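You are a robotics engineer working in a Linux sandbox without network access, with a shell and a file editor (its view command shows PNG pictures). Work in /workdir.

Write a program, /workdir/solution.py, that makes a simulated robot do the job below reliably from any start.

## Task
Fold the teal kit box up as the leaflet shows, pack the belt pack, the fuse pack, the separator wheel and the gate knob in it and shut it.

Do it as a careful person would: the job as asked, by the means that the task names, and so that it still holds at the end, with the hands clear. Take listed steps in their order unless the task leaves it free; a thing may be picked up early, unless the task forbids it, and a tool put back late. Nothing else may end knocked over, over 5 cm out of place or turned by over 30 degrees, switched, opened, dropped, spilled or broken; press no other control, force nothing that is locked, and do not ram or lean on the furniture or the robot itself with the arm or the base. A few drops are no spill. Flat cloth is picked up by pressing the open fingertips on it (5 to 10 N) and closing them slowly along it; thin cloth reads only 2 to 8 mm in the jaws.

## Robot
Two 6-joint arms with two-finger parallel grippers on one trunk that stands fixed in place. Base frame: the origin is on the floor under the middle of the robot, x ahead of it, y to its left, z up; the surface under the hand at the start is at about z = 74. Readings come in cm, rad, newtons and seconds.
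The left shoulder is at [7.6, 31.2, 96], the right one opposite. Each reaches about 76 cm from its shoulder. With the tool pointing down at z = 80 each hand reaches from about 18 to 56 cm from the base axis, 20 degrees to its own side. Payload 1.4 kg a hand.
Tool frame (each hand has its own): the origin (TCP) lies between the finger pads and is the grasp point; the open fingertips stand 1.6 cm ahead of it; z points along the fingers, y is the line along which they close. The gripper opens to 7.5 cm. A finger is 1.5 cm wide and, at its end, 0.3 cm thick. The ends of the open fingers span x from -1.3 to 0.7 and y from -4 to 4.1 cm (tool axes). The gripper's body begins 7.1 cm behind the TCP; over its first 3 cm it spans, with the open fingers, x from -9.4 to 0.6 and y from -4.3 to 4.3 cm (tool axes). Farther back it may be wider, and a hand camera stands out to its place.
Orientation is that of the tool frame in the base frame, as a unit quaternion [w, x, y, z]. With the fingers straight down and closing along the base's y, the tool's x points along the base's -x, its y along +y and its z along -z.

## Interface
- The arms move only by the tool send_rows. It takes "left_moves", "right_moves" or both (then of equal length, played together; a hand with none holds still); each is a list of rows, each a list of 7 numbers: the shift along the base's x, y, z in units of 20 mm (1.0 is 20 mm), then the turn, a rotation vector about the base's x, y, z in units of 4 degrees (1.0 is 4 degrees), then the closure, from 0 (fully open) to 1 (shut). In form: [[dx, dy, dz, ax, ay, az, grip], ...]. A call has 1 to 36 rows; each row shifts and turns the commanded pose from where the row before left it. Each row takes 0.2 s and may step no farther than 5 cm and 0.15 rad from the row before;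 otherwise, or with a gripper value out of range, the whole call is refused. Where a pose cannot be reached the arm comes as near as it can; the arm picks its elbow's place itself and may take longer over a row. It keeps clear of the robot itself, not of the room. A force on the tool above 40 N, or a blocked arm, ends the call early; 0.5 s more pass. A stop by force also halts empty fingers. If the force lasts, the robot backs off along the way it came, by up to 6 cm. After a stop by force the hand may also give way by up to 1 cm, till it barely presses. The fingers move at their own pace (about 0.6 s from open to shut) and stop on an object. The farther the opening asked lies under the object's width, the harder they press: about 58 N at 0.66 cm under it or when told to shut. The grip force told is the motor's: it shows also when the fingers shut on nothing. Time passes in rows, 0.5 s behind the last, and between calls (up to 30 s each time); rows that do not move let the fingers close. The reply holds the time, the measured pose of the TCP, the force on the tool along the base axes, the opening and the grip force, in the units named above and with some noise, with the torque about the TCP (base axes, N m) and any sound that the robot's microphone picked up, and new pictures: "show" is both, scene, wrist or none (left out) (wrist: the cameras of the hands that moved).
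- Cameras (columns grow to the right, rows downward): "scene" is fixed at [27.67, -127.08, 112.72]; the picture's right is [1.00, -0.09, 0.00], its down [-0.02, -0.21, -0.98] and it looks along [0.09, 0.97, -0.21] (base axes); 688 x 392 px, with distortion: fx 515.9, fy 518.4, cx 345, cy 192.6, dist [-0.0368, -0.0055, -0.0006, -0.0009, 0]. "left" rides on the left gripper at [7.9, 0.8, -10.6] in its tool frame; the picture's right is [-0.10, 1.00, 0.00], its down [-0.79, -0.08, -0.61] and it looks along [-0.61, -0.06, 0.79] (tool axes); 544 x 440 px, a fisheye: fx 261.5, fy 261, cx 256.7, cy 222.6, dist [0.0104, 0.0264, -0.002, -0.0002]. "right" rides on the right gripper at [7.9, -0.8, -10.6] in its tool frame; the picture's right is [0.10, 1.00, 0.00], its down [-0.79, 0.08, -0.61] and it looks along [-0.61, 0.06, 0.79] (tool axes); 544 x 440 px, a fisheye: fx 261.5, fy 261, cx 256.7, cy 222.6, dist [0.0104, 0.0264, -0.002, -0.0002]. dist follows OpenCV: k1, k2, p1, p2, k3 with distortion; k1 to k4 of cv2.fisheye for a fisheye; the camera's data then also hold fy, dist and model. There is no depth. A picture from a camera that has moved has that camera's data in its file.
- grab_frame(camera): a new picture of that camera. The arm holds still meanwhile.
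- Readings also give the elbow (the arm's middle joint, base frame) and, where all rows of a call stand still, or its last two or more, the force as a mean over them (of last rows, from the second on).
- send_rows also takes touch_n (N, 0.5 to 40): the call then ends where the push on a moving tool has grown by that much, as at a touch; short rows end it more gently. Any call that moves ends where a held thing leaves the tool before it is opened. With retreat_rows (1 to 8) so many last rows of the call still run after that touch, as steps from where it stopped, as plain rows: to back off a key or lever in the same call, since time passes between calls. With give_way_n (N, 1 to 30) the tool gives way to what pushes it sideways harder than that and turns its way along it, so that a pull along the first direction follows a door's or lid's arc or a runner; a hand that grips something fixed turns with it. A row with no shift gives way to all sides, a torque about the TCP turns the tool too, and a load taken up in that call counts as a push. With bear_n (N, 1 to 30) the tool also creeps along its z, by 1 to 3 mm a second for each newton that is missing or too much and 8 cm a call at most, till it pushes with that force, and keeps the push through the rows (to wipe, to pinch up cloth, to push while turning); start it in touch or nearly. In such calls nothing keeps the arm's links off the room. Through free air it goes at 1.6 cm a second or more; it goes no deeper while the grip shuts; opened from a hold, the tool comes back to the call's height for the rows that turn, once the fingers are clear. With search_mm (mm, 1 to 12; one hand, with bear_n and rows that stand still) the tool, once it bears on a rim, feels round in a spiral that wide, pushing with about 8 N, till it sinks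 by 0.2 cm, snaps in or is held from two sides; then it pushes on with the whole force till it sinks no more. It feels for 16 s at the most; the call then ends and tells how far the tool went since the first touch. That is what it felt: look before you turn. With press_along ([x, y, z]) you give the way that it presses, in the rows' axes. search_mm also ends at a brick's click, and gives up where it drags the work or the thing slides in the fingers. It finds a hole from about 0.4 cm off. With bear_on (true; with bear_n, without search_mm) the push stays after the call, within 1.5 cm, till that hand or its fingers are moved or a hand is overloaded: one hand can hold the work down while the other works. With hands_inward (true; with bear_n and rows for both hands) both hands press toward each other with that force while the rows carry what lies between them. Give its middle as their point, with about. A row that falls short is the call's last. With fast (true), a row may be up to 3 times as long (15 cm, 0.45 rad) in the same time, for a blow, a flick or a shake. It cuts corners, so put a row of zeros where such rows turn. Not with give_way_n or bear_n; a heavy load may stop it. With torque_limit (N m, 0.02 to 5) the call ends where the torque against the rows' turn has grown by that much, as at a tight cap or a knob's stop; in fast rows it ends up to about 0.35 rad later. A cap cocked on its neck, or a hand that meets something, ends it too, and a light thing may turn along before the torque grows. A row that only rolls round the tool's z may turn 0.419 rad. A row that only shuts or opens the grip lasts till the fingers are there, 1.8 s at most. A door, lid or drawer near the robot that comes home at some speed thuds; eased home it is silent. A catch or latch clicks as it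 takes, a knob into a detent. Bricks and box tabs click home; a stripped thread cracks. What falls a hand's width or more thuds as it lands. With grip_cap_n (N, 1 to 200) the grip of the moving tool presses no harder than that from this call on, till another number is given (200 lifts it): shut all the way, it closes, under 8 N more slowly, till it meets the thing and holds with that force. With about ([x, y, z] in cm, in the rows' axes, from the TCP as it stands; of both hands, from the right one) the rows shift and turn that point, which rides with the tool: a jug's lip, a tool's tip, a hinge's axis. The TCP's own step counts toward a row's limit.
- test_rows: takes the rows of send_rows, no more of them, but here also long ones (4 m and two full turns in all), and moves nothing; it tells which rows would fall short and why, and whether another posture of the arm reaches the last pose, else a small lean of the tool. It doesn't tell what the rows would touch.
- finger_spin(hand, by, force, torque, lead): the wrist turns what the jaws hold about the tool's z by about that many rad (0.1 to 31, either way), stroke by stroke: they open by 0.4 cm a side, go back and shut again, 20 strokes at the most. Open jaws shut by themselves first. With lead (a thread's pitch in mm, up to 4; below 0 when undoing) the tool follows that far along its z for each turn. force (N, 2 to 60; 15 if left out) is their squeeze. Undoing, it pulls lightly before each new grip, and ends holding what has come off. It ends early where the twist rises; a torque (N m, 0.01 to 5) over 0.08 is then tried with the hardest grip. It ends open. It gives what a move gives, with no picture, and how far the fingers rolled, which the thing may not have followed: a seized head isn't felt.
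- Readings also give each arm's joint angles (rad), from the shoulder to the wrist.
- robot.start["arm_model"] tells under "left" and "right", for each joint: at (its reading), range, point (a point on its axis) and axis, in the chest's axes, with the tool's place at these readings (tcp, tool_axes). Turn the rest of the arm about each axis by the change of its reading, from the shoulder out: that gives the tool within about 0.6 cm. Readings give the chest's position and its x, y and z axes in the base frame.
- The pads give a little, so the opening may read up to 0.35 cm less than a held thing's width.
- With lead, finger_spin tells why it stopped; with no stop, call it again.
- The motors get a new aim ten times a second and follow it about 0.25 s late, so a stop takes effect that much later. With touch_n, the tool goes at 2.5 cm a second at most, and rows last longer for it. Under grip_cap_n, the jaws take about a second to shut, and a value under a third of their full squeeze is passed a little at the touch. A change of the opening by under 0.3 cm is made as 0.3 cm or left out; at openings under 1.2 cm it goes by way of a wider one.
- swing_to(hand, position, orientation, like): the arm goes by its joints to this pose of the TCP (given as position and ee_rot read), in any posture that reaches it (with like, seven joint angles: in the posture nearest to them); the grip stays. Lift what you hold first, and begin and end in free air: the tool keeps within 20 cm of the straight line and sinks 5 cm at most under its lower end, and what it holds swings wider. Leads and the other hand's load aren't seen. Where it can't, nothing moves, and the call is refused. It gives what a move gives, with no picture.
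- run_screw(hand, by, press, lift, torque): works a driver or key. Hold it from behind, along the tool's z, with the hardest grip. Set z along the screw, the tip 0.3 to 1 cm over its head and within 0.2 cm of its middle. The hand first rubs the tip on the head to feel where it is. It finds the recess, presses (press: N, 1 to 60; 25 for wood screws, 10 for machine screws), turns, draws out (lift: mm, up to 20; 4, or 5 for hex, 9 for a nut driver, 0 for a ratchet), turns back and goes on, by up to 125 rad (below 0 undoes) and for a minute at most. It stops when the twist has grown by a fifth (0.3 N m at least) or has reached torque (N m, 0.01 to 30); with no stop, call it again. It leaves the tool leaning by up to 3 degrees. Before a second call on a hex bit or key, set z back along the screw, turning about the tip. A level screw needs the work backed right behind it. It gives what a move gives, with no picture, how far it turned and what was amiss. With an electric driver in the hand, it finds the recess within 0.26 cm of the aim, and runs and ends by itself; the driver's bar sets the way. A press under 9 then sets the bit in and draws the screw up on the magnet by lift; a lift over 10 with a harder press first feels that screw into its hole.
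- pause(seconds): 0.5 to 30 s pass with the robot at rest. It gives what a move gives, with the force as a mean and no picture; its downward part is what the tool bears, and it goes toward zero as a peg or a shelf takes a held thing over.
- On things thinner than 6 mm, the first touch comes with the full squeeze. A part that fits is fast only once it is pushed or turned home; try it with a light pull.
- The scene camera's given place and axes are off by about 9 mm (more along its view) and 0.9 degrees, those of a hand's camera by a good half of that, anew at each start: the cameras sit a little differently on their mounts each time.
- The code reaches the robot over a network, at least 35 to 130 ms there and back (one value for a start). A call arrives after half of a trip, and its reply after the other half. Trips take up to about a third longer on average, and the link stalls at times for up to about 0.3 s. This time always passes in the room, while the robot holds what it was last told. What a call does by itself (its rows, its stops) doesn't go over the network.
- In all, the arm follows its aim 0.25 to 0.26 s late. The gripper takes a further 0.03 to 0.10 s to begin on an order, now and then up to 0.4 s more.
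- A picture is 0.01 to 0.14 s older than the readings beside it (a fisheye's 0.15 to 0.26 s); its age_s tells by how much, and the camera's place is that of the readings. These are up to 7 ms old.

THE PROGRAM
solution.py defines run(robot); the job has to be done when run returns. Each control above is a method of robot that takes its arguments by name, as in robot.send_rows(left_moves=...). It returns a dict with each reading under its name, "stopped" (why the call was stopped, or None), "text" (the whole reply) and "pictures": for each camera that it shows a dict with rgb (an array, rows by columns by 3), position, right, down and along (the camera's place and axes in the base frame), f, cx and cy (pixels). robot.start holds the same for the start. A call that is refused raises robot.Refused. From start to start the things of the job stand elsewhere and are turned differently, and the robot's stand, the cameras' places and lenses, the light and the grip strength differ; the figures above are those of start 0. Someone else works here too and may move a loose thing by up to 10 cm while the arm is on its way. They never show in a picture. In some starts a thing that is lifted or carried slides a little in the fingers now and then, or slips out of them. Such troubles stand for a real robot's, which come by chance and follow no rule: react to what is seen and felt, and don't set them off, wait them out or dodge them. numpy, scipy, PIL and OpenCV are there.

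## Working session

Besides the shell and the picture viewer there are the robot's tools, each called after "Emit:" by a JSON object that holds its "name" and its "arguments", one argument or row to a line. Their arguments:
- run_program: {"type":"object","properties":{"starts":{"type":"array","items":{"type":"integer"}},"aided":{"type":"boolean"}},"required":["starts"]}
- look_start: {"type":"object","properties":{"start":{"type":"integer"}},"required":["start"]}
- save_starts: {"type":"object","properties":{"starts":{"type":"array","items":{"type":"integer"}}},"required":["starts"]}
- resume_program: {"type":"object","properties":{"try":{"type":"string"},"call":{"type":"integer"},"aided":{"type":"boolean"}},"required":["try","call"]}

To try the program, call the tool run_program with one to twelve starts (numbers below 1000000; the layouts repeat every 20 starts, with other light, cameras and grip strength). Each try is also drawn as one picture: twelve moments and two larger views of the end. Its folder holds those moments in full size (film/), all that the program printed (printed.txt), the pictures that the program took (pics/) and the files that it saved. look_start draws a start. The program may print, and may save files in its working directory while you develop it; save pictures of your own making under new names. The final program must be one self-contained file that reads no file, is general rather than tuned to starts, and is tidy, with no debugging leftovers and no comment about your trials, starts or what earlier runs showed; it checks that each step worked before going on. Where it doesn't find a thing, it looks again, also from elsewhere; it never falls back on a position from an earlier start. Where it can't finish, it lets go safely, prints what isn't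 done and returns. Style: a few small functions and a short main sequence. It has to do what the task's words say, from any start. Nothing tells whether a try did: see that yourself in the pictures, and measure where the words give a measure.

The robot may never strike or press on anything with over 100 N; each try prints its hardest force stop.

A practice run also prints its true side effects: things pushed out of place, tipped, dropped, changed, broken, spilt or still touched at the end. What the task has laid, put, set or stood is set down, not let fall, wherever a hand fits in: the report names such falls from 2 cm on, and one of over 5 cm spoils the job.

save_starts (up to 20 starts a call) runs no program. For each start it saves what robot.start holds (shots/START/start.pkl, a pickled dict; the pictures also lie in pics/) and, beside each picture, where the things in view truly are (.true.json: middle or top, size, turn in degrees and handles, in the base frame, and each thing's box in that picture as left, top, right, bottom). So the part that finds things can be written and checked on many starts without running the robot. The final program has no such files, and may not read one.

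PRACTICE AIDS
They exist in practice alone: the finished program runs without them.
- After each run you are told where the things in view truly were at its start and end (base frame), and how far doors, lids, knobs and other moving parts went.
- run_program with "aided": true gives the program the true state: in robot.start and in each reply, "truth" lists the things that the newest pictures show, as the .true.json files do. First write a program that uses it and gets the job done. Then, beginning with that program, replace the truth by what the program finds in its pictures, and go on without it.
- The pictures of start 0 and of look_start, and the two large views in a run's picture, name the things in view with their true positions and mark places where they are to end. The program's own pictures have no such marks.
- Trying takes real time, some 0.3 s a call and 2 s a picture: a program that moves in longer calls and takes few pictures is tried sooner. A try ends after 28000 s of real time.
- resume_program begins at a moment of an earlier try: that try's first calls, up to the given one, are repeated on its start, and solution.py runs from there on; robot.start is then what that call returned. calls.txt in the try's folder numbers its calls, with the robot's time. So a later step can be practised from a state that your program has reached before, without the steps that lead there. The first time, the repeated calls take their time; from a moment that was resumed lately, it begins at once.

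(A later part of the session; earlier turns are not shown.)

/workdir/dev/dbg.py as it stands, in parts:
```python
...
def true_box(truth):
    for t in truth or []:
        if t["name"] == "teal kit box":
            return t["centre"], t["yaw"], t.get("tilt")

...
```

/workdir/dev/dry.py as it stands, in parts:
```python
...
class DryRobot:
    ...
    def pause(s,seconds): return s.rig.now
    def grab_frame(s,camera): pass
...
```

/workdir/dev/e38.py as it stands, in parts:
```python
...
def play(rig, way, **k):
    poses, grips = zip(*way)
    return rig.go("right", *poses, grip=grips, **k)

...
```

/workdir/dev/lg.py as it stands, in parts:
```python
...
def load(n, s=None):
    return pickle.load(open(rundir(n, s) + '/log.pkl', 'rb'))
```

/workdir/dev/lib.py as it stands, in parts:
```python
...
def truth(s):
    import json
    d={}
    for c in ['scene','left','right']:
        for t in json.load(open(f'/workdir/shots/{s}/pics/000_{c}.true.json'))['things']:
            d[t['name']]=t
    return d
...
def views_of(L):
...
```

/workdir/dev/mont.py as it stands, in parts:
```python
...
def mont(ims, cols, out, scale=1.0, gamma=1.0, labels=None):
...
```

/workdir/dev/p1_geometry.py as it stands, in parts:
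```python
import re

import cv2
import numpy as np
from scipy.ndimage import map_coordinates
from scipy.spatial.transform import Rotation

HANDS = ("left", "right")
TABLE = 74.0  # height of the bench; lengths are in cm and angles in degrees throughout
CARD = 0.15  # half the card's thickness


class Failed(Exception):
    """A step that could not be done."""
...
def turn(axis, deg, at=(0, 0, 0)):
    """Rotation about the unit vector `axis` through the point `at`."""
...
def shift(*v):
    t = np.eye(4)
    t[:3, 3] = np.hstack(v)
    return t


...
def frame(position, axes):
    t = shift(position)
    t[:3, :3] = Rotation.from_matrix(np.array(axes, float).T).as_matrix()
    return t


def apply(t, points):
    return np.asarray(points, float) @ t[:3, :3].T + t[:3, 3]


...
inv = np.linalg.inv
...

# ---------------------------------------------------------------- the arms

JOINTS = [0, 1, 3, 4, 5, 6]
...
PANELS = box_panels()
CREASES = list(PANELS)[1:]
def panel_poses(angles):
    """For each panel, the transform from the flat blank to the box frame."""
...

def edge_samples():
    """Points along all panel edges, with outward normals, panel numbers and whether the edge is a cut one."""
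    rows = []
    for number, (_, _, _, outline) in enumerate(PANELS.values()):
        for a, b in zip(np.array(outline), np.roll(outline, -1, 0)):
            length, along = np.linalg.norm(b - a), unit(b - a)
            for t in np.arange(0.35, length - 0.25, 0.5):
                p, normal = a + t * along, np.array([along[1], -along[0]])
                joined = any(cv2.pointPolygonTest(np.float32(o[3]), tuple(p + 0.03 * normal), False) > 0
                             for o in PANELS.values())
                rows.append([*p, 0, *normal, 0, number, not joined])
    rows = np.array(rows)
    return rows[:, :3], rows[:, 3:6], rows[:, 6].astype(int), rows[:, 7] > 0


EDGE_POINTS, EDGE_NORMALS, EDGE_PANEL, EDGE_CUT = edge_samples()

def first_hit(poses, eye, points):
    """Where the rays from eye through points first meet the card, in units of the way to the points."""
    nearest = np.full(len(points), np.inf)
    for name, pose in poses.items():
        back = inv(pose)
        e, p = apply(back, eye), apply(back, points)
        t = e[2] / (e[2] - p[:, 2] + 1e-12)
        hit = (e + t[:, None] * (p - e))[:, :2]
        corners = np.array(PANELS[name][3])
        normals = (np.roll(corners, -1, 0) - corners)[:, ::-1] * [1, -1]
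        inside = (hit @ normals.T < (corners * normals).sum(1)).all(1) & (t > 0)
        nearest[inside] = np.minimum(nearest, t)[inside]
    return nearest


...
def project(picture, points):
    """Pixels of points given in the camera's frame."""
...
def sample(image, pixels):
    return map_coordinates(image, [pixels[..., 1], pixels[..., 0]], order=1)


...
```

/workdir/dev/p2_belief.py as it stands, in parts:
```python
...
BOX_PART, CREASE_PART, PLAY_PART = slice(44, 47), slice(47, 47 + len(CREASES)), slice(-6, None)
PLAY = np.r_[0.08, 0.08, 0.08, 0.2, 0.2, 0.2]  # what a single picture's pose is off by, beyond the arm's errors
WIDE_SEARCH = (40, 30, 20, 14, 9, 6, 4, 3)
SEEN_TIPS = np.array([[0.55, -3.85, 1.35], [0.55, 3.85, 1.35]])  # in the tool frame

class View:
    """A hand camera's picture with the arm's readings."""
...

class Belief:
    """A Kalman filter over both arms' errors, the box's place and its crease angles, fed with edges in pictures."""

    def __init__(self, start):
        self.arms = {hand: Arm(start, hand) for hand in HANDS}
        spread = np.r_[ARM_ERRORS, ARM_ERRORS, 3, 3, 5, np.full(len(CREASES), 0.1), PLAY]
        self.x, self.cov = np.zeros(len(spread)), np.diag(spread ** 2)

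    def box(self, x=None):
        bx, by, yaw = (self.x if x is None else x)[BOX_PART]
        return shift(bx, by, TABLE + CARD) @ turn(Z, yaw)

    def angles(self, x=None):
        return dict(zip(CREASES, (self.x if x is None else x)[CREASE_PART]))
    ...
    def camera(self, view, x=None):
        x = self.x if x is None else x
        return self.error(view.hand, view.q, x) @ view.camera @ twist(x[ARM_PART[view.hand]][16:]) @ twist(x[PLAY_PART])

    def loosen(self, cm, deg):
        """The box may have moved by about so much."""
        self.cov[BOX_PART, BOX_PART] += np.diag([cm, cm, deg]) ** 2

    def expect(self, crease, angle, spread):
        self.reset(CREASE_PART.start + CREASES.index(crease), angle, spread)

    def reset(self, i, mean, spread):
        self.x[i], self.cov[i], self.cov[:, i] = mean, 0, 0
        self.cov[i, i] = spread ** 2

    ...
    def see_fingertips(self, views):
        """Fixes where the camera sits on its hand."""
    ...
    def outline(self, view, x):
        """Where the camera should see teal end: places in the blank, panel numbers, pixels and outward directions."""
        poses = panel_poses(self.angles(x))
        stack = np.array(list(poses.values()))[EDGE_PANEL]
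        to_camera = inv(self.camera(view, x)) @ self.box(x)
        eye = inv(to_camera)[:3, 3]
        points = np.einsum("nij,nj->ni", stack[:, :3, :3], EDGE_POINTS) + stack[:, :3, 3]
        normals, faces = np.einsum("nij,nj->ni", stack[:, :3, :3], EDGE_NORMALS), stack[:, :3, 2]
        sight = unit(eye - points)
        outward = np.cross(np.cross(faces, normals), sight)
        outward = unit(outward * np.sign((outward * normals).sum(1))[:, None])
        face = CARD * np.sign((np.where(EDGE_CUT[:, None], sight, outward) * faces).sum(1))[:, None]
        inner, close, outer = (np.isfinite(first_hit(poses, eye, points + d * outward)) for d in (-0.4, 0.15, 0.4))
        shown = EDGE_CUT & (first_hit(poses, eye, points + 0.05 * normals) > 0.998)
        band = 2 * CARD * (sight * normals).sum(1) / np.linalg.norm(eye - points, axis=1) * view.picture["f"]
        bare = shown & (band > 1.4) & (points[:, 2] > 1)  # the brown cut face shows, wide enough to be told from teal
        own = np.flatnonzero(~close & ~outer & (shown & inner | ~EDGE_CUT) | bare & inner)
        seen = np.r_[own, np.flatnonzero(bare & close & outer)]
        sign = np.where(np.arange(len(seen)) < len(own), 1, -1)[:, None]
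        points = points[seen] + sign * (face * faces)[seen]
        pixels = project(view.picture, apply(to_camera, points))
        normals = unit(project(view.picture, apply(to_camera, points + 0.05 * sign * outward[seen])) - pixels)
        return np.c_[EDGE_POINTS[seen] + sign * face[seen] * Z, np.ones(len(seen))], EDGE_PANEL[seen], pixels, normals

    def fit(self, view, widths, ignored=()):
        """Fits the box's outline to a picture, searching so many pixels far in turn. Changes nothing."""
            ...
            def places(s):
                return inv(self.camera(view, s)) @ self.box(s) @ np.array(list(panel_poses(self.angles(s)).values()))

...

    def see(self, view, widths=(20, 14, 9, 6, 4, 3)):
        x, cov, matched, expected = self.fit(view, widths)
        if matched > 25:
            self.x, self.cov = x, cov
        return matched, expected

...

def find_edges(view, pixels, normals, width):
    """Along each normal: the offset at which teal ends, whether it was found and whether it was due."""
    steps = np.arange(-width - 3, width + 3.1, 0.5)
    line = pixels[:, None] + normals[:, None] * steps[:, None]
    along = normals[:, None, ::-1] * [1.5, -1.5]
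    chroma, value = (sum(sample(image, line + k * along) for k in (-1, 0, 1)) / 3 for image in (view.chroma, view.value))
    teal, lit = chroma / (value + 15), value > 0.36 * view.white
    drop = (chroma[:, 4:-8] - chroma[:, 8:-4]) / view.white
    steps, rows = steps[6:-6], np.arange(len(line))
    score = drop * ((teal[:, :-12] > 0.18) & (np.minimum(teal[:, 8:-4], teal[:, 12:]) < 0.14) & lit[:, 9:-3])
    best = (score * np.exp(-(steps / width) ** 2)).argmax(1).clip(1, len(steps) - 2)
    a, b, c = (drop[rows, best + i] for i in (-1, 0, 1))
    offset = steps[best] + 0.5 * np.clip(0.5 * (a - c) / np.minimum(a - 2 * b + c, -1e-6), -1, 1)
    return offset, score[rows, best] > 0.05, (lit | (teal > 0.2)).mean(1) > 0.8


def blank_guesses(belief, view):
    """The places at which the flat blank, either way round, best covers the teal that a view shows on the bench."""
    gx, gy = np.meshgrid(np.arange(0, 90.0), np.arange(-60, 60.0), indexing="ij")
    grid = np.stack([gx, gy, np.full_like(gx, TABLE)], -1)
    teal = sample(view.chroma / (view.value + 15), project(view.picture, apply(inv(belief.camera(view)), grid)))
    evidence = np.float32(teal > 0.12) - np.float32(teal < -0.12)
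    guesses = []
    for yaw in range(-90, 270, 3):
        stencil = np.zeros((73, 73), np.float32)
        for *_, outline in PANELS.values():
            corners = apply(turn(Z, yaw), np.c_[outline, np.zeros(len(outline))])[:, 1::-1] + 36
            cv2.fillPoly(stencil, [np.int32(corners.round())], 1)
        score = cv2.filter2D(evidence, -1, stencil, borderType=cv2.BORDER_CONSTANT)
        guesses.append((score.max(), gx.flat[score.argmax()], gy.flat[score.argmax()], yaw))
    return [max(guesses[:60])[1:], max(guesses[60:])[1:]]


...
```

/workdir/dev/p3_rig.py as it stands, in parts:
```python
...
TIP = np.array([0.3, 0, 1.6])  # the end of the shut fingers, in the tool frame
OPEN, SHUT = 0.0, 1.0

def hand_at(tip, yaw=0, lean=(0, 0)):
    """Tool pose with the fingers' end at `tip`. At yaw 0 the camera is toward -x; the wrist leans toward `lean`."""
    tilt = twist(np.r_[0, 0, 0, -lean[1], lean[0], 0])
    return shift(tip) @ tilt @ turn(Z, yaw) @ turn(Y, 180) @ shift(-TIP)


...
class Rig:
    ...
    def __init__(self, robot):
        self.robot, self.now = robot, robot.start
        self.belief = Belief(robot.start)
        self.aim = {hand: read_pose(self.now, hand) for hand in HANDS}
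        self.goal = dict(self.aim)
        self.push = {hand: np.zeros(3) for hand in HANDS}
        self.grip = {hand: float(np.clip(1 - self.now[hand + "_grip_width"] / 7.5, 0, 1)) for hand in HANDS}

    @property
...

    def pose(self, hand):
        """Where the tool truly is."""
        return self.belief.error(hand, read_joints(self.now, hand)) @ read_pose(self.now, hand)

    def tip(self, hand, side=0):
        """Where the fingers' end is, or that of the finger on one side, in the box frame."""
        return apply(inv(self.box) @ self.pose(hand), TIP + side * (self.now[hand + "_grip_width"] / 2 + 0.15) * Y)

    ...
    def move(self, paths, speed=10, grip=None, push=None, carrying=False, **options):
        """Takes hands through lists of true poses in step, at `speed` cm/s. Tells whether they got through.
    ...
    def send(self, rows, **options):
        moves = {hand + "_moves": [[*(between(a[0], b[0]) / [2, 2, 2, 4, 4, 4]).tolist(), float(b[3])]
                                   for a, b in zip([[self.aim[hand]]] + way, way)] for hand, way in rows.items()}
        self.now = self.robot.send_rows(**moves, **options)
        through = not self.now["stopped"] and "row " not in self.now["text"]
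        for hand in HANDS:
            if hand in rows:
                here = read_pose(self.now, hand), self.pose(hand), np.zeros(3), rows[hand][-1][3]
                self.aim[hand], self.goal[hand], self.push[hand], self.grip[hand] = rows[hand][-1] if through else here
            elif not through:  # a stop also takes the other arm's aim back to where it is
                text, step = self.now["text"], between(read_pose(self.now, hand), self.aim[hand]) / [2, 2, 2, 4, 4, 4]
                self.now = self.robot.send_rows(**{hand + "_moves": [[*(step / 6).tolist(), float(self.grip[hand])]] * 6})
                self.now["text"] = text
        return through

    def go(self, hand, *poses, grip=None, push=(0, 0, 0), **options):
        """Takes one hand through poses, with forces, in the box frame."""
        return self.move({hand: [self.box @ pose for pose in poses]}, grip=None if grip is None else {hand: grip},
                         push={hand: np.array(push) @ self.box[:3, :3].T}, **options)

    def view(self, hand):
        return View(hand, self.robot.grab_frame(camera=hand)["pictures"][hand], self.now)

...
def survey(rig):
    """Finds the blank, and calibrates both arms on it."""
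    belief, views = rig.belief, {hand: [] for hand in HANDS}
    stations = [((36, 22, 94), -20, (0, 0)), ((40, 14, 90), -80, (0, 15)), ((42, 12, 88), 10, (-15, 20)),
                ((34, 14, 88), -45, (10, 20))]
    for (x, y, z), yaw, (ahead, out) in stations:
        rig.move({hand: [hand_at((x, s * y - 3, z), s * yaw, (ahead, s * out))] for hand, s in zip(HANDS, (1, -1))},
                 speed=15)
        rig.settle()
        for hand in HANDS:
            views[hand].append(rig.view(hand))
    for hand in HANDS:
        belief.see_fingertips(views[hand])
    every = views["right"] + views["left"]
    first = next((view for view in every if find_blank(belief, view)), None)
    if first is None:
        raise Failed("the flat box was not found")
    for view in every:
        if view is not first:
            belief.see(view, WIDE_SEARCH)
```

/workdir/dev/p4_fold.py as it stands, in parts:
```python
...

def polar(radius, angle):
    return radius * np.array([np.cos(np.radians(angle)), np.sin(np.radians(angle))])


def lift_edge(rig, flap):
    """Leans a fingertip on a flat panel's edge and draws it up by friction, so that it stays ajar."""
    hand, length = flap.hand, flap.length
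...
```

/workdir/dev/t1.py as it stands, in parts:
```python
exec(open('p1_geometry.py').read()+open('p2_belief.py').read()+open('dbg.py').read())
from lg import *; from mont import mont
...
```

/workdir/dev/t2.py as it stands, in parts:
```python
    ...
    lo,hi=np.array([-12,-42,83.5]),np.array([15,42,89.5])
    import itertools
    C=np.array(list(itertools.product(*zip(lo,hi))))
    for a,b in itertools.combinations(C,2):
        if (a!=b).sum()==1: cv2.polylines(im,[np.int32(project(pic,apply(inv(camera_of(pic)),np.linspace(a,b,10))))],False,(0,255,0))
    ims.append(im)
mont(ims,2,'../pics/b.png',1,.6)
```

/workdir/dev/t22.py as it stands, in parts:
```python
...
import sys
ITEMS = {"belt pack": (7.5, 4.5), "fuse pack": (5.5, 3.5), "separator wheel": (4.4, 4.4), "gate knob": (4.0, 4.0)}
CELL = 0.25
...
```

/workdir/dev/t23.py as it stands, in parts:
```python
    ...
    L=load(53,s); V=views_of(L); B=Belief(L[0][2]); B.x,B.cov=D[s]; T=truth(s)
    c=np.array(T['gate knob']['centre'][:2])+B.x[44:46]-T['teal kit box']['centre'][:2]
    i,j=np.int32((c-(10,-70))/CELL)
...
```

View /tmp/a.png

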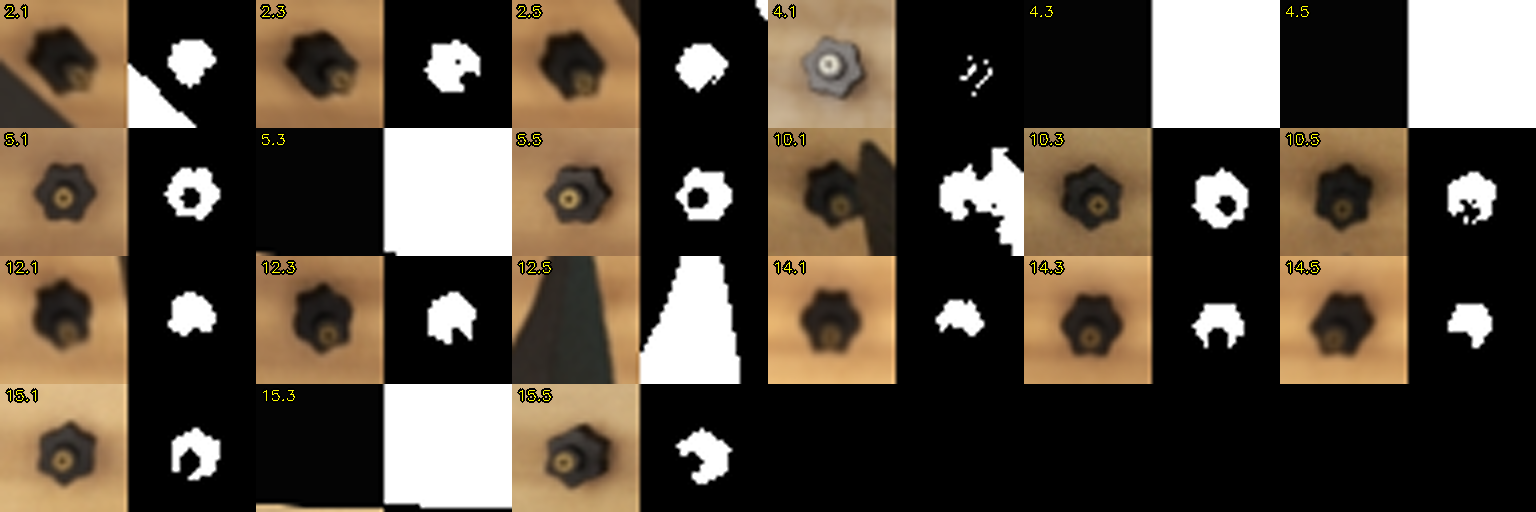

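```bash
cd /workdir/dev; mkdir -p old; cp p[1-4]_*.py old/; rm p4_fold.py
python3 - <<'E'
import re
s=open('p1_geometry.py').read()
s=s.replace('''import re

import cv2
import numpy as np
from scipy.ndimage import map_coordinates
''','''import itertools
import re

import cv2
import numpy as np
from scipy import ndimage
''')
s=s.replace("return map_coordinates(","return ndimage.map_coordinates(")
s=re.sub(r'def tealness\(rgb\):.*?\n\n\n','',s,flags=re.S)
s=s.replace('''HANDS = ("left", "right")
''','''HANDS = ("left", "right")
OTHER = {"left": "right", "right": "left"}
OUTWARD = {"left": 1, "right": -1}  # each hand's own side, along y
''')
s=s.replace('''# ---------------------------------------------------------------- the arms
''','''def polar(radius, angle):
    return radius * np.array([np.cos(np.radians(angle)), np.sin(np.radians(angle))])


# ---------------------------------------------------------------- the arms
''')
s=s.replace('''def edge_samples():''','''def hanging_on(creases):
    """The panels that these creases move."""
    children = [name for name in CREASES if PANELS[name][0] in creases]
    return [*creases, *hanging_on(children)] if children else list(creases)


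def edge_samples():''')
s=s.replace('''def first_hit(''','''def edge_points(angles, inset=0):
    """The points along the panels' edges, in the box frame."""
    poses = np.array(list(panel_poses(angles).values()))[EDGE_PANEL]
    return np.einsum("nij,nj->ni", poses[:, :3, :3], EDGE_POINTS - inset * EDGE_NORMALS) + poses[:, :3, 3]


def first_hit(''')
open('p1_geometry.py','w').write(s)

s=open('p2_belief.py').read()
s=s.replace('''WIDE_SEARCH = (40, 30, 20, 14, 9, 6, 4, 3)
''','''WIDE_SEARCH, CLOSE_SEARCH = (40, 28, 20, 14, 9, 6, 4, 3), (20, 13, 8, 5, 3)  # pixels, in turn
''')
s=s.replace('''        self.x, self.cov = np.zeros(len(spread)), np.diag(spread ** 2)

    def box(self, x=None):
        bx, by, yaw = (self.x if x is None else x)[BOX_PART]
        return shift(bx, by, TABLE + CARD) @ turn(Z, yaw)
''','''        self.x, self.cov = np.zeros(len(spread)), np.diag(spread ** 2)
        self.x[BOX_PART] = 40, -5, 0
        self.loose = np.zeros(len(CREASES), bool)  # the creases that are neither flat nor locked

    def box(self, x=None):
        return box_at(*(self.x if x is None else x)[BOX_PART])
''')
s=s.replace('''class Belief:''','''def box_at(x, y, yaw):
    return shift(x, y, TABLE + CARD) @ turn(Z, yaw)


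class Belief:''')
s=s.replace('''        """The box may have moved by about so much."""
        self.cov[BOX_PART, BOX_PART] += np.diag([cm, cm, deg]) ** 2

    def expect(self, crease, angle, spread):
        self.reset(CREASE_PART.start + CREASES.index(crease), angle, spread)
''','''        """The box may have moved by about so much, and its loose panels by a little."""
        self.cov[BOX_PART, BOX_PART] += np.diag([cm, cm, deg]) ** 2
        self.cov[CREASE_PART, CREASE_PART] += np.diag(self.loose * min(2 * deg, 3)) ** 2

    def expect(self, crease, angle, spread):
        self.reset(CREASE_PART.start + CREASES.index(crease), angle, spread)
        self.loose[CREASES.index(crease)] = spread > 1
''')
s=s.replace('''        points = np.einsum("nij,nj->ni", stack[:, :3, :3], EDGE_POINTS) + stack[:, :3, 3]
''','''        points = edge_points(self.angles(x))
''')
a=s.index('    def see(self, view'); b=s.index('def find_edges')
s=s[:a]+'''    def see(self, view, widths=CLOSE_SEARCH, ignored=()):
        """Takes in a picture, if the box is in it about as expected. Tells whether it was."""
        x, cov, matched, due = self.fit(view, widths, ignored)
        SEEN.append(f"{matched}/{due}")  # dbg
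        if matched > max(25, 0.6 * due):
            self.x, self.cov = x, cov
        return self.x is x

    def find(self, view, cm=12, deg=36, ignored=()):
        """As see, for a box that may be this far from where it was."""
        teal, lit = view.chroma / (view.value + 15), view.value > 0.36 * view.white
        evidence = cv2.GaussianBlur(np.float32(teal > 0.15) - np.float32((teal < 0.05) & lit), (0, 0), 2)
        points = edge_points(self.angles(), 0.6)[::5]
        shifts = np.array(list(itertools.product(np.arange(-cm, cm + 1, 1.5), repeat=2)))
        to_camera, before, guesses = inv(self.camera(view)), (self.x.copy(), self.cov.copy()), []
        for turned in range(-deg, deg + 1, 4):
            place = self.x[BOX_PART] + (0, 0, turned)
            tried = apply(box_at(*place), points) + np.c_[shifts, np.zeros(len(shifts))][:, None]
            score = sample(evidence, project(view.picture, apply(to_camera, tried))).sum(1)
            guesses.append((score.max(), *(place + (*shifts[score.argmax()], 0))))
        for i, mean, spread in zip(range(BOX_PART.start, BOX_PART.stop), max(guesses)[1:], (6, 6, 10)):
            self.reset(i, mean, spread)
        if max(guesses)[0] > 0.25 * len(points) and self.see(view, WIDE_SEARCH, ignored):
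            return True
        self.x, self.cov = before
        return False

    def agreement(self, view, x):
        """How many points of the outline a picture bears out, less half of those it should and does not."""
        offset, found, due = find_edges(view, *self.outline(view, x)[2:], 5)
        near = found * np.exp(-(offset / 3) ** 2)
        return near.sum() - 0.5 * (due * (1 - near)).sum()

    def measure(self, view, choices):
        """Finds the box in a picture, and which of the angles given for some creases it has. Tells whether it did."""
        unsure = hanging_on(choices)
        if not (self.see(view, WIDE_SEARCH, unsure) or self.find(view, ignored=unsure)):
            return False
        x, scores = self.x.copy(), {}
        for angles in itertools.product(*choices.values()):
            x[[CREASE_PART.start + CREASES.index(crease) for crease in choices]] = angles
            scores[angles] = self.agreement(view, x)
        for crease, angle in zip(choices, max(scores, key=scores.get)):
            self.expect(crease, angle, 6)
        return self.see(view)


'''+s[b:s.index('def blank_guesses')].rstrip()+'\n'
open('p2_belief.py','w').write(s)

s=open('p3_rig.py').read()
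s=s[:s.index('    def view(self, hand):')]
s=s.replace('''        self.grip = {hand: float(np.clip(1 - self.now[hand + "_grip_width"] / 7.5, 0, 1)) for hand in HANDS}
''','''        self.grip = {hand: closure(self.now[hand + "_grip_width"]) for hand in HANDS}
        self.clicks = 0
''')
s=s.replace('''def hand_at(''','''def closure(gap):
    return float(np.clip(1 - gap / 7.5, 0, 1))


def hand_at(''',1)
s=s.replace('''        through = not self.now["stopped"]''','''        self.clicks += self.now["text"].count("click")
        through = not self.now["stopped"]''')
s=s.replace('''    def pose(self, hand):''','''    def angle(self, crease):
        return self.belief.angles()[crease]

    def pose(self, hand):''')
s+='''    def play(self, hand, way, speed):
        """As go, for a list of (pose, closure, force)."""
        poses, grips, pushes = zip(*way)
        return self.go(hand, *poses, grip=grips, push=pushes, speed=speed)

    def wait(self, seconds):
        self.now = self.robot.pause(seconds=seconds)

    def view(self, hand):
        self.wait(0.5)
        return View(hand, self.robot.grab_frame(camera=hand)["pictures"][hand], self.now)

    def look(self, hand):
        """Corrects the belief by a new picture. Tells whether the box was about where expected."""
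        view = self.view(hand)
        self.belief.loosen(0.3, 0.7)
        return self.belief.see(view, WIDE_SEARCH)

    def press(self, hand, pose, force):
        """Presses down at a pose that just touches, with at least so many newtons. Tells whether it is borne."""
        push, height = 0.4 * force, apply(pose, TIP)[2]
        for _ in range(4):
            self.go(hand, shift(0, 0, -0.2) @ pose, push=-push * Z, speed=4)
            lacking = force - self.now[hand + "_force"][2]
            if self.tip(hand)[2] < height - 1.3:
                return False
            if lacking < 1:
                break
            push += min(0.7 * lacking + 1, 6)
        return True

    def park(self, *hands):
        """Takes hands up and out to their own sides, one after the other."""
        for hand in hands:
            s, pose = OUTWARD[hand], self.goal[hand]
            height = max(apply(pose, TIP)[2], TABLE + 8.5)
            up = shift(0, 0, height - apply(pose, TIP)[2]) @ pose
            aside = shift(0, 8 * s * (s * pose[1, 3] < 12), 0) @ up
            self.move({hand: [up, aside, hand_at((36, 30 * s, max(height, TABLE + 11)), -50 * s, (0, 12 * s))]}, speed=14)
'''
open('p3_rig.py','w').write(s)
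E
cat > p4_bench.py <<'E'


# ---------------------------------------------------------------- the bench and the things on it

# Each thing's length, width and height, and its place in the box.
THINGS = {"belt pack": ((7.5, 4.5, 1.8), (3.6, 2.3)), "fuse pack": ((5.5, 3.5, 1.7), (-4.3, 2.6)),
          "separator wheel": ((4.4, 4.4, 1.8), (3.4, -3.5)), "gate knob": ((4.0, 4.0, 2.0), (-3.4, -3.5))}
FINE = np.dstack(np.meshgrid(np.arange(10, 90, 0.25), np.arange(-70, 70, 0.25), indexing="ij"))
GRID = FINE[::4, ::4]  # the cells of the bench's map, 1 cm wide
# Where the left hand looks from, the right one alike: place, yaw and lean.
OVERVIEWS = [((33, 36, 96), 0, (8, 0)), ((47, 34, 94), 0, (-17, 0))]
BOX_VIEWS = [((36, 22, 94), -20, (0, 0)), ((40, 14, 90), -80, (0, 15)), ((42, 12, 88), 10, (-15, 20)),
             ((34, 14, 88), -45, (10, 20))]


def station(hand, place, yaw, lean):
    s = OUTWARD[hand]
    return hand_at((place[0], s * place[1] - 3, place[2]), s * yaw, (lean[0], s * lean[1]))


def colour_maps(belief, view, height):
    """Where a view shows which colour, on a level plane. Colours are told by how they differ from the wood's."""
    points = np.dstack([FINE, np.full(FINE.shape[:2], TABLE + height)])
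    pixels = np.float32(project(view.picture, apply(inv(belief.camera(view)), points)))
    rgb = cv2.remap(view.rgb, pixels, None, cv2.INTER_LINEAR) + 4
    tint = np.log(np.dstack([rgb[..., 0] / rgb[..., 1], rgb[..., 2] / rgb[..., 1], rgb.max(-1) / view.white]))
    woody = (np.abs(tint - (0.27, -0.45, 0)) < (0.17, 0.23, 0.7)).all(-1)
    wood = np.median(np.r_[tint[woody], [(0.26, -0.4, -0.1)]], 0)
    red, blue, light = np.moveaxis(tint - wood, -1, 0)
    warmth = (rgb[..., 0] - rgb[..., 2]) / view.white / np.exp(wood[2])
    return {"wood": (np.abs(red) < 0.11) & (np.abs(blue) < 0.14) & (light > -0.6),
            "teal": (red < -0.5) & (blue < 0.55),
            "belt pack": (red - blue > 0.3) & (blue < -0.1) & (red < 0.6),
            "fuse pack": (blue > 0.58) & (red < -0.3),
            "separator wheel": (red > 0.4) & (red + blue > 0.4),
            "gate knob": (warmth < 0.2) & (light < -0.15) & (np.abs(red + 0.13) < 0.27) & (np.abs(blue - 0.25) < 0.3)}


def sightings(belief, view):
    """The things that a view shows whole, each as (doubt, name, x, y, direction of its length)."""
    maps, eye, found = colour_maps(belief, view, 0.9), belief.camera(view)[:3, 3], []
    for name, (size, _) in THINGS.items():
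        mask = cv2.morphologyEx(np.uint8(maps[name]), cv2.MORPH_CLOSE, np.ones((3, 3)))
        for contour in cv2.findContours(mask, cv2.RETR_EXTERNAL, cv2.CHAIN_APPROX_SIMPLE)[0]:
            hull = cv2.convexHull(contour)
            middle, sides, angle = cv2.minAreaRect(np.float32(FINE[hull[:, 0, 1], hull[:, 0, 0]]))
            slant = np.linalg.norm(middle - eye[:2]) / (eye[2] - TABLE)
            excess = np.sort(sides)[::-1] + 0.25 - size[:2]
            if slant < 1.6 and -1 < excess.min() and excess.max() < 0.8 + 2 * slant:
                blob = cv2.fillConvexPoly(np.zeros_like(mask), hull, 1)
                ring = cv2.dilate(blob, np.ones((13, 13))) > cv2.dilate(blob, np.ones((7, 7)))
                alone = (maps["wood"] | maps["teal"])[ring].mean()
                if alone > 0.4 and mask[blob > 0].mean() > 0.5:
                    found.append((slant + 3 * (1 - alone), name, *middle, angle + 90 * (sides[0] < sides[1])))
    return found


def cover(points):
    """The cells within the convex hull of points."""
    cells = np.int32(np.round(points[:, :2] - GRID[0, 0]))[:, ::-1]
    return cv2.fillConvexPoly(np.zeros(GRID.shape[:2], np.uint8), cv2.convexHull(cells.copy()), 1) > 0


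def box_cover(belief):
    """The cells under the box."""
    points = apply(belief.box(), edge_points(belief.angles()))
    return np.any([cover(points[EDGE_PANEL == i]) for i in range(len(PANELS))], 0)


def radius(name):
    length, width, _ = THINGS[name][0]
    return length / 2 if length == width else np.hypot(length, width) / 2


class Bench:
    """Where the bench's top is free, where the things lie, and where the box can be worked on."""

    def __init__(self, belief, views):
        seen = sorted((found for view in views for found in sightings(belief, view)), reverse=True)
        self.places = {name: np.array(place) for _, name, *place in seen}
        top = np.any([colour_maps(belief, view, 0)["wood"][::4, ::4] for view in views], 0)
        top |= ndimage.binary_dilation(box_cover(belief))
        for name in self.places:
            top |= self.distance(name) < radius(name) + 1
        parts = ndimage.label(ndimage.binary_opening(ndimage.binary_closing(top), np.ones((3, 3))))[0]
        top = ndimage.binary_fill_holes(parts == np.bincount(parts[parts > 0]).argmax())
        x, y = GRID[:, 0, 0], GRID[0, :, 1]
        edge = x[np.argmax(top[:, np.abs(y) < 45].mean(1) > 0.75)]
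        leaflet = x[np.argmax((x > 45) & ~top[:, np.abs(y + 4) < 24].all(1))]
        self.top = top & (x >= edge)[:, None]
        self.far = np.clip(leaflet - 18, 34, 37)  # the box's x for work on its far half
        self.near = min(np.clip(edge + 18, 40, 49), max(leaflet - 14.5, 39.3))  # and on its near half
        print(f"edge {edge} leaflet {leaflet} far {self.far} near {self.near}", {k[:4]: v for k, v in self.places.items()})  # dbg

    def distance(self, name):
        return np.linalg.norm(GRID - self.places[name][:2], axis=-1)

    def route(self, belief, name, penalty):
        """A way on which a thing can slide, clear of all else, to a cell with a low penalty."""
        free = self.top & ~box_cover(belief)
        for other in set(self.places) - {name}:
            free &= self.distance(other) > radius(other)
        room = ndimage.distance_transform_edt(free) - radius(name)
        steps, toll = np.hypot(*np.mgrid[-1:2, -1:2]), 3 * np.maximum(2 - room, 0) ** 2
        total = ending = penalty + 10 * np.maximum(4 - room, 0)
        for _ in range(80):
            total = np.minimum(total, ndimage.grey_erosion(total, structure=-steps) + toll)
        cells = [np.unravel_index(self.distance(name).argmin(), total.shape)]
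        while total[cells[-1]] < ending[cells[-1]]:
            i, j = cells[-1]
            di, dj = divmod((total[i - 1:i + 2, j - 1:j + 2] + steps + 99 * (steps == 0)).argmin(), 3)
            cells.append((i + di - 1, j + dj - 1))
        return [GRID[cell] for cell in cells[:0:-4][::-1]]


def survey(rig):
    """Finds the blank, calibrates both arms on it and maps the bench."""
    belief, views = rig.belief, []
    for place in OVERVIEWS + BOX_VIEWS:
        rig.move({hand: [station(hand, *place)] for hand in HANDS}, grip=dict.fromkeys(HANDS, OPEN), speed=15)
        views += [rig.view(hand) for hand in HANDS]
    for hand in HANDS:
        belief.see_fingertips([view for view in views if view.hand == hand])
    first = next((view for view in views[5:] + views[:5] if belief.find(view, 21, 76)), None)
    if first is None:
        raise Failed("the flat box was not found")
    for view in views:
        if view is not first:
            belief.see(view, WIDE_SEARCH)
    rig.park("left", "right")
    return Bench(belief, views)
E
cat >> dbg.py <<'E'

SEEN = []
E
cat > t24.py <<'E'
from lib import *
D={}; ims=[]
for s in 2,4,5,10,12,14,15:
    L=load(53,s); V=views_of(L); B=Belief(L[0][2]); T=truth(s); t=time.time(); SEEN.clear()
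    for h in HANDS: B.see_fingertips([v for v in V if v.hand==h])
    first=next(v for v in V[5:] if B.find(v,21,76)); t1=time.time()-t
    for v in V:
        if v is not first: B.see(v,WIDE_SEARCH)
    off=B.x[44:46]-T['teal kit box']['centre'][:2]
    bench=Bench(B,V); D[s]=(B.x,B.cov,bench.__dict__)
    print(s,V.index(first),round(t1,1),B.x[BOX_PART],{k[:4]:(p[:2]-T[k]['centre'][:2]-off).round(1) for k,p in bench.places.items()})
    for v in V:
        for d,name,*p in sightings(B,v):
            if np.linalg.norm(p[:2]-np.array(T[name]['centre'][:2])-off)>2: print('  FALSE',v.i,d,name,p)
    print('   knob',[(V.index(v),round(d,1)) for v in V for d,name,*p in sightings(B,v) if 'knob' in name])
    ims.append(np.uint8(np.dstack([box_cover(B)*255,bench.top*160,bench.top*200]))[::-1,::-1])
pickle.dump(D,open('bench53.pkl','wb'))
mont(ims,4,'/tmp/a.png',2.5,1,list(D))
E
python3 t24.py
```

```text
edge 15.0 leaflet 60.0 far 37.0 near 40.0 {'fuse': array([32.64, 51.79, 38.66]), 'gate': array([ 53.62, -11.62,  45.  ]), 'sepa': array([ 37.  , -34.38,  90.  ]), 'belt': array([40.88, 39.08, 57.99])}
2 5 1.3 [34.69 -1.67 -3.71] {'fuse': array([0.2, 0.1]), 'gate': array([-0.3, -0.1]), 'sepa': array([-0.1, -0.1]), 'belt': array([0.3, 0. ])}
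   knob [(0, np.float64(1.5)), (1, np.float64(1.5)), (3, np.float64(1.1)), (5, np.float64(0.9)), (7, np.float64(0.9)), (8, np.float64(1.4)), (9, np.float64(1.0))]
edge 16.0 leaflet 54.0 far 36.0 near 39.5 {'belt': array([ 59.94,  21.67, 109.65]), 'sepa': array([ 61.12, -35.25, 180.  ]), 'fuse': array([31.71, 26.06, 82.41]), 'gate': array([ 22.  , -47.25,  90.  ])}
4 5 1.2 [ 32.57 -13.94 -14.54] {'belt': array([ 0.3, -0.6]), 'sepa': array([0.2, 0.2]), 'fuse': array([ 0. , -0.2]), 'gate': array([ 0.1, -0.1])}
   knob [(1, np.float64(0.3))]
edge 26.0 leaflet 72.0 far 37.0 near 44.0 {'fuse': array([62.82, 16.78, 35.54]), 'sepa': array([ 62.55, -45.15, 153.43]), 'belt': array([58.27, 38.67, 66.8 ]), 'gate': array([ 35.73, -42.08,  26.57])}
5 5 1.2 [ 46.6  -11.48  37.45] {'fuse': array([ 0.1, -0.3]), 'sepa': array([ 0.1, -0.1]), 'belt': array([ 0.4, -0.3]), 'gate': array([-0.2, -0.1])}
   knob [(1, np.float64(0.3)), (5, np.float64(0.5))]
edge 19.0 leaflet 64.0 far 37.0 near 40.0 {'fuse': array([43.63, 40.39, 40.6 ]), 'belt': array([ 66.  ,  29.38, 150.64]), 'gate': array([ 45.  , -29.38, 180.  ]), 'sepa': array([ 38.75, -41.25,   0.  ])}
10 5 1.2 [46.46  1.11 16.61] {'fuse': array([-0.1, -0.1]), 'belt': array([ 0. , -0.1]), 'gate': array([0.1, 0.1]), 'sepa': array([ 0.1, -0.1])}
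   knob [(3, np.float64(0.5)), (5, np.float64(0.6)), (9, np.float64(0.8)), (11, np.float64(1.2))]
edge 30.0 leaflet 75.0 far 37.0 near 48.0 {'sepa': array([ 50.5 , -43.75,  90.  ]), 'belt': array([60.21, 32.96, 97.13]), 'fuse': array([ 40.38,  31.42, 123.69]), 'gate': array([ 56.12, -30.88, 180.  ])}
12 5 1.2 [ 44.68  -9.27 -13.85] {'sepa': array([ 0. , -0.2]), 'belt': array([ 0.6, -0.6]), 'fuse': array([ 0.4, -0.1]), 'gate': array([-0.2, -0. ])}
   knob [(3, np.float64(0.8))]
edge 20.0 leaflet 60.0 far 37.0 near 40.0 {'fuse': array([ 41.45,  19.56, 171.87]), 'gate': array([ 51.05, -40.65, 153.43]), 'belt': array([65.69, 28.15, 12.53]), 'sepa': array([ 43.62, -53.38,  90.  ])}
14 5 1.2 [ 36.37 -18.73 -11.91] {'fuse': array([-0.1, -0.2]), 'gate': array([0.2, 0.1]), 'belt': array([ 0. , -0.5]), 'sepa': array([ 0.3, -0. ])}
   knob [(1, np.float64(0.7)), (3, np.float64(0.5)), (5, np.float64(0.8)), (9, np.float64(1.7))]
edge 16.0 leaflet 60.0 far 37.0 near 40.0 {'belt': array([61.5 , 26.6 , 83.66]), 'fuse': array([ 61.6 ,  13.74, 111.8 ]), 'sepa': array([ 47.5, -33.5, 180. ]), 'gate': array([ 38.  , -46.62, 180.  ])}
15 5 1.1 [38.73 -4.88  9.18] {'belt': array([-0.2, -0. ]), 'fuse': array([-0.2, -0.1]), 'sepa': array([0.3, 0.3]), 'gate': array([ 0.2, -0. ])}
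   knob [(1, np.float64(0.4)), (5, np.float64(0.7))]
```

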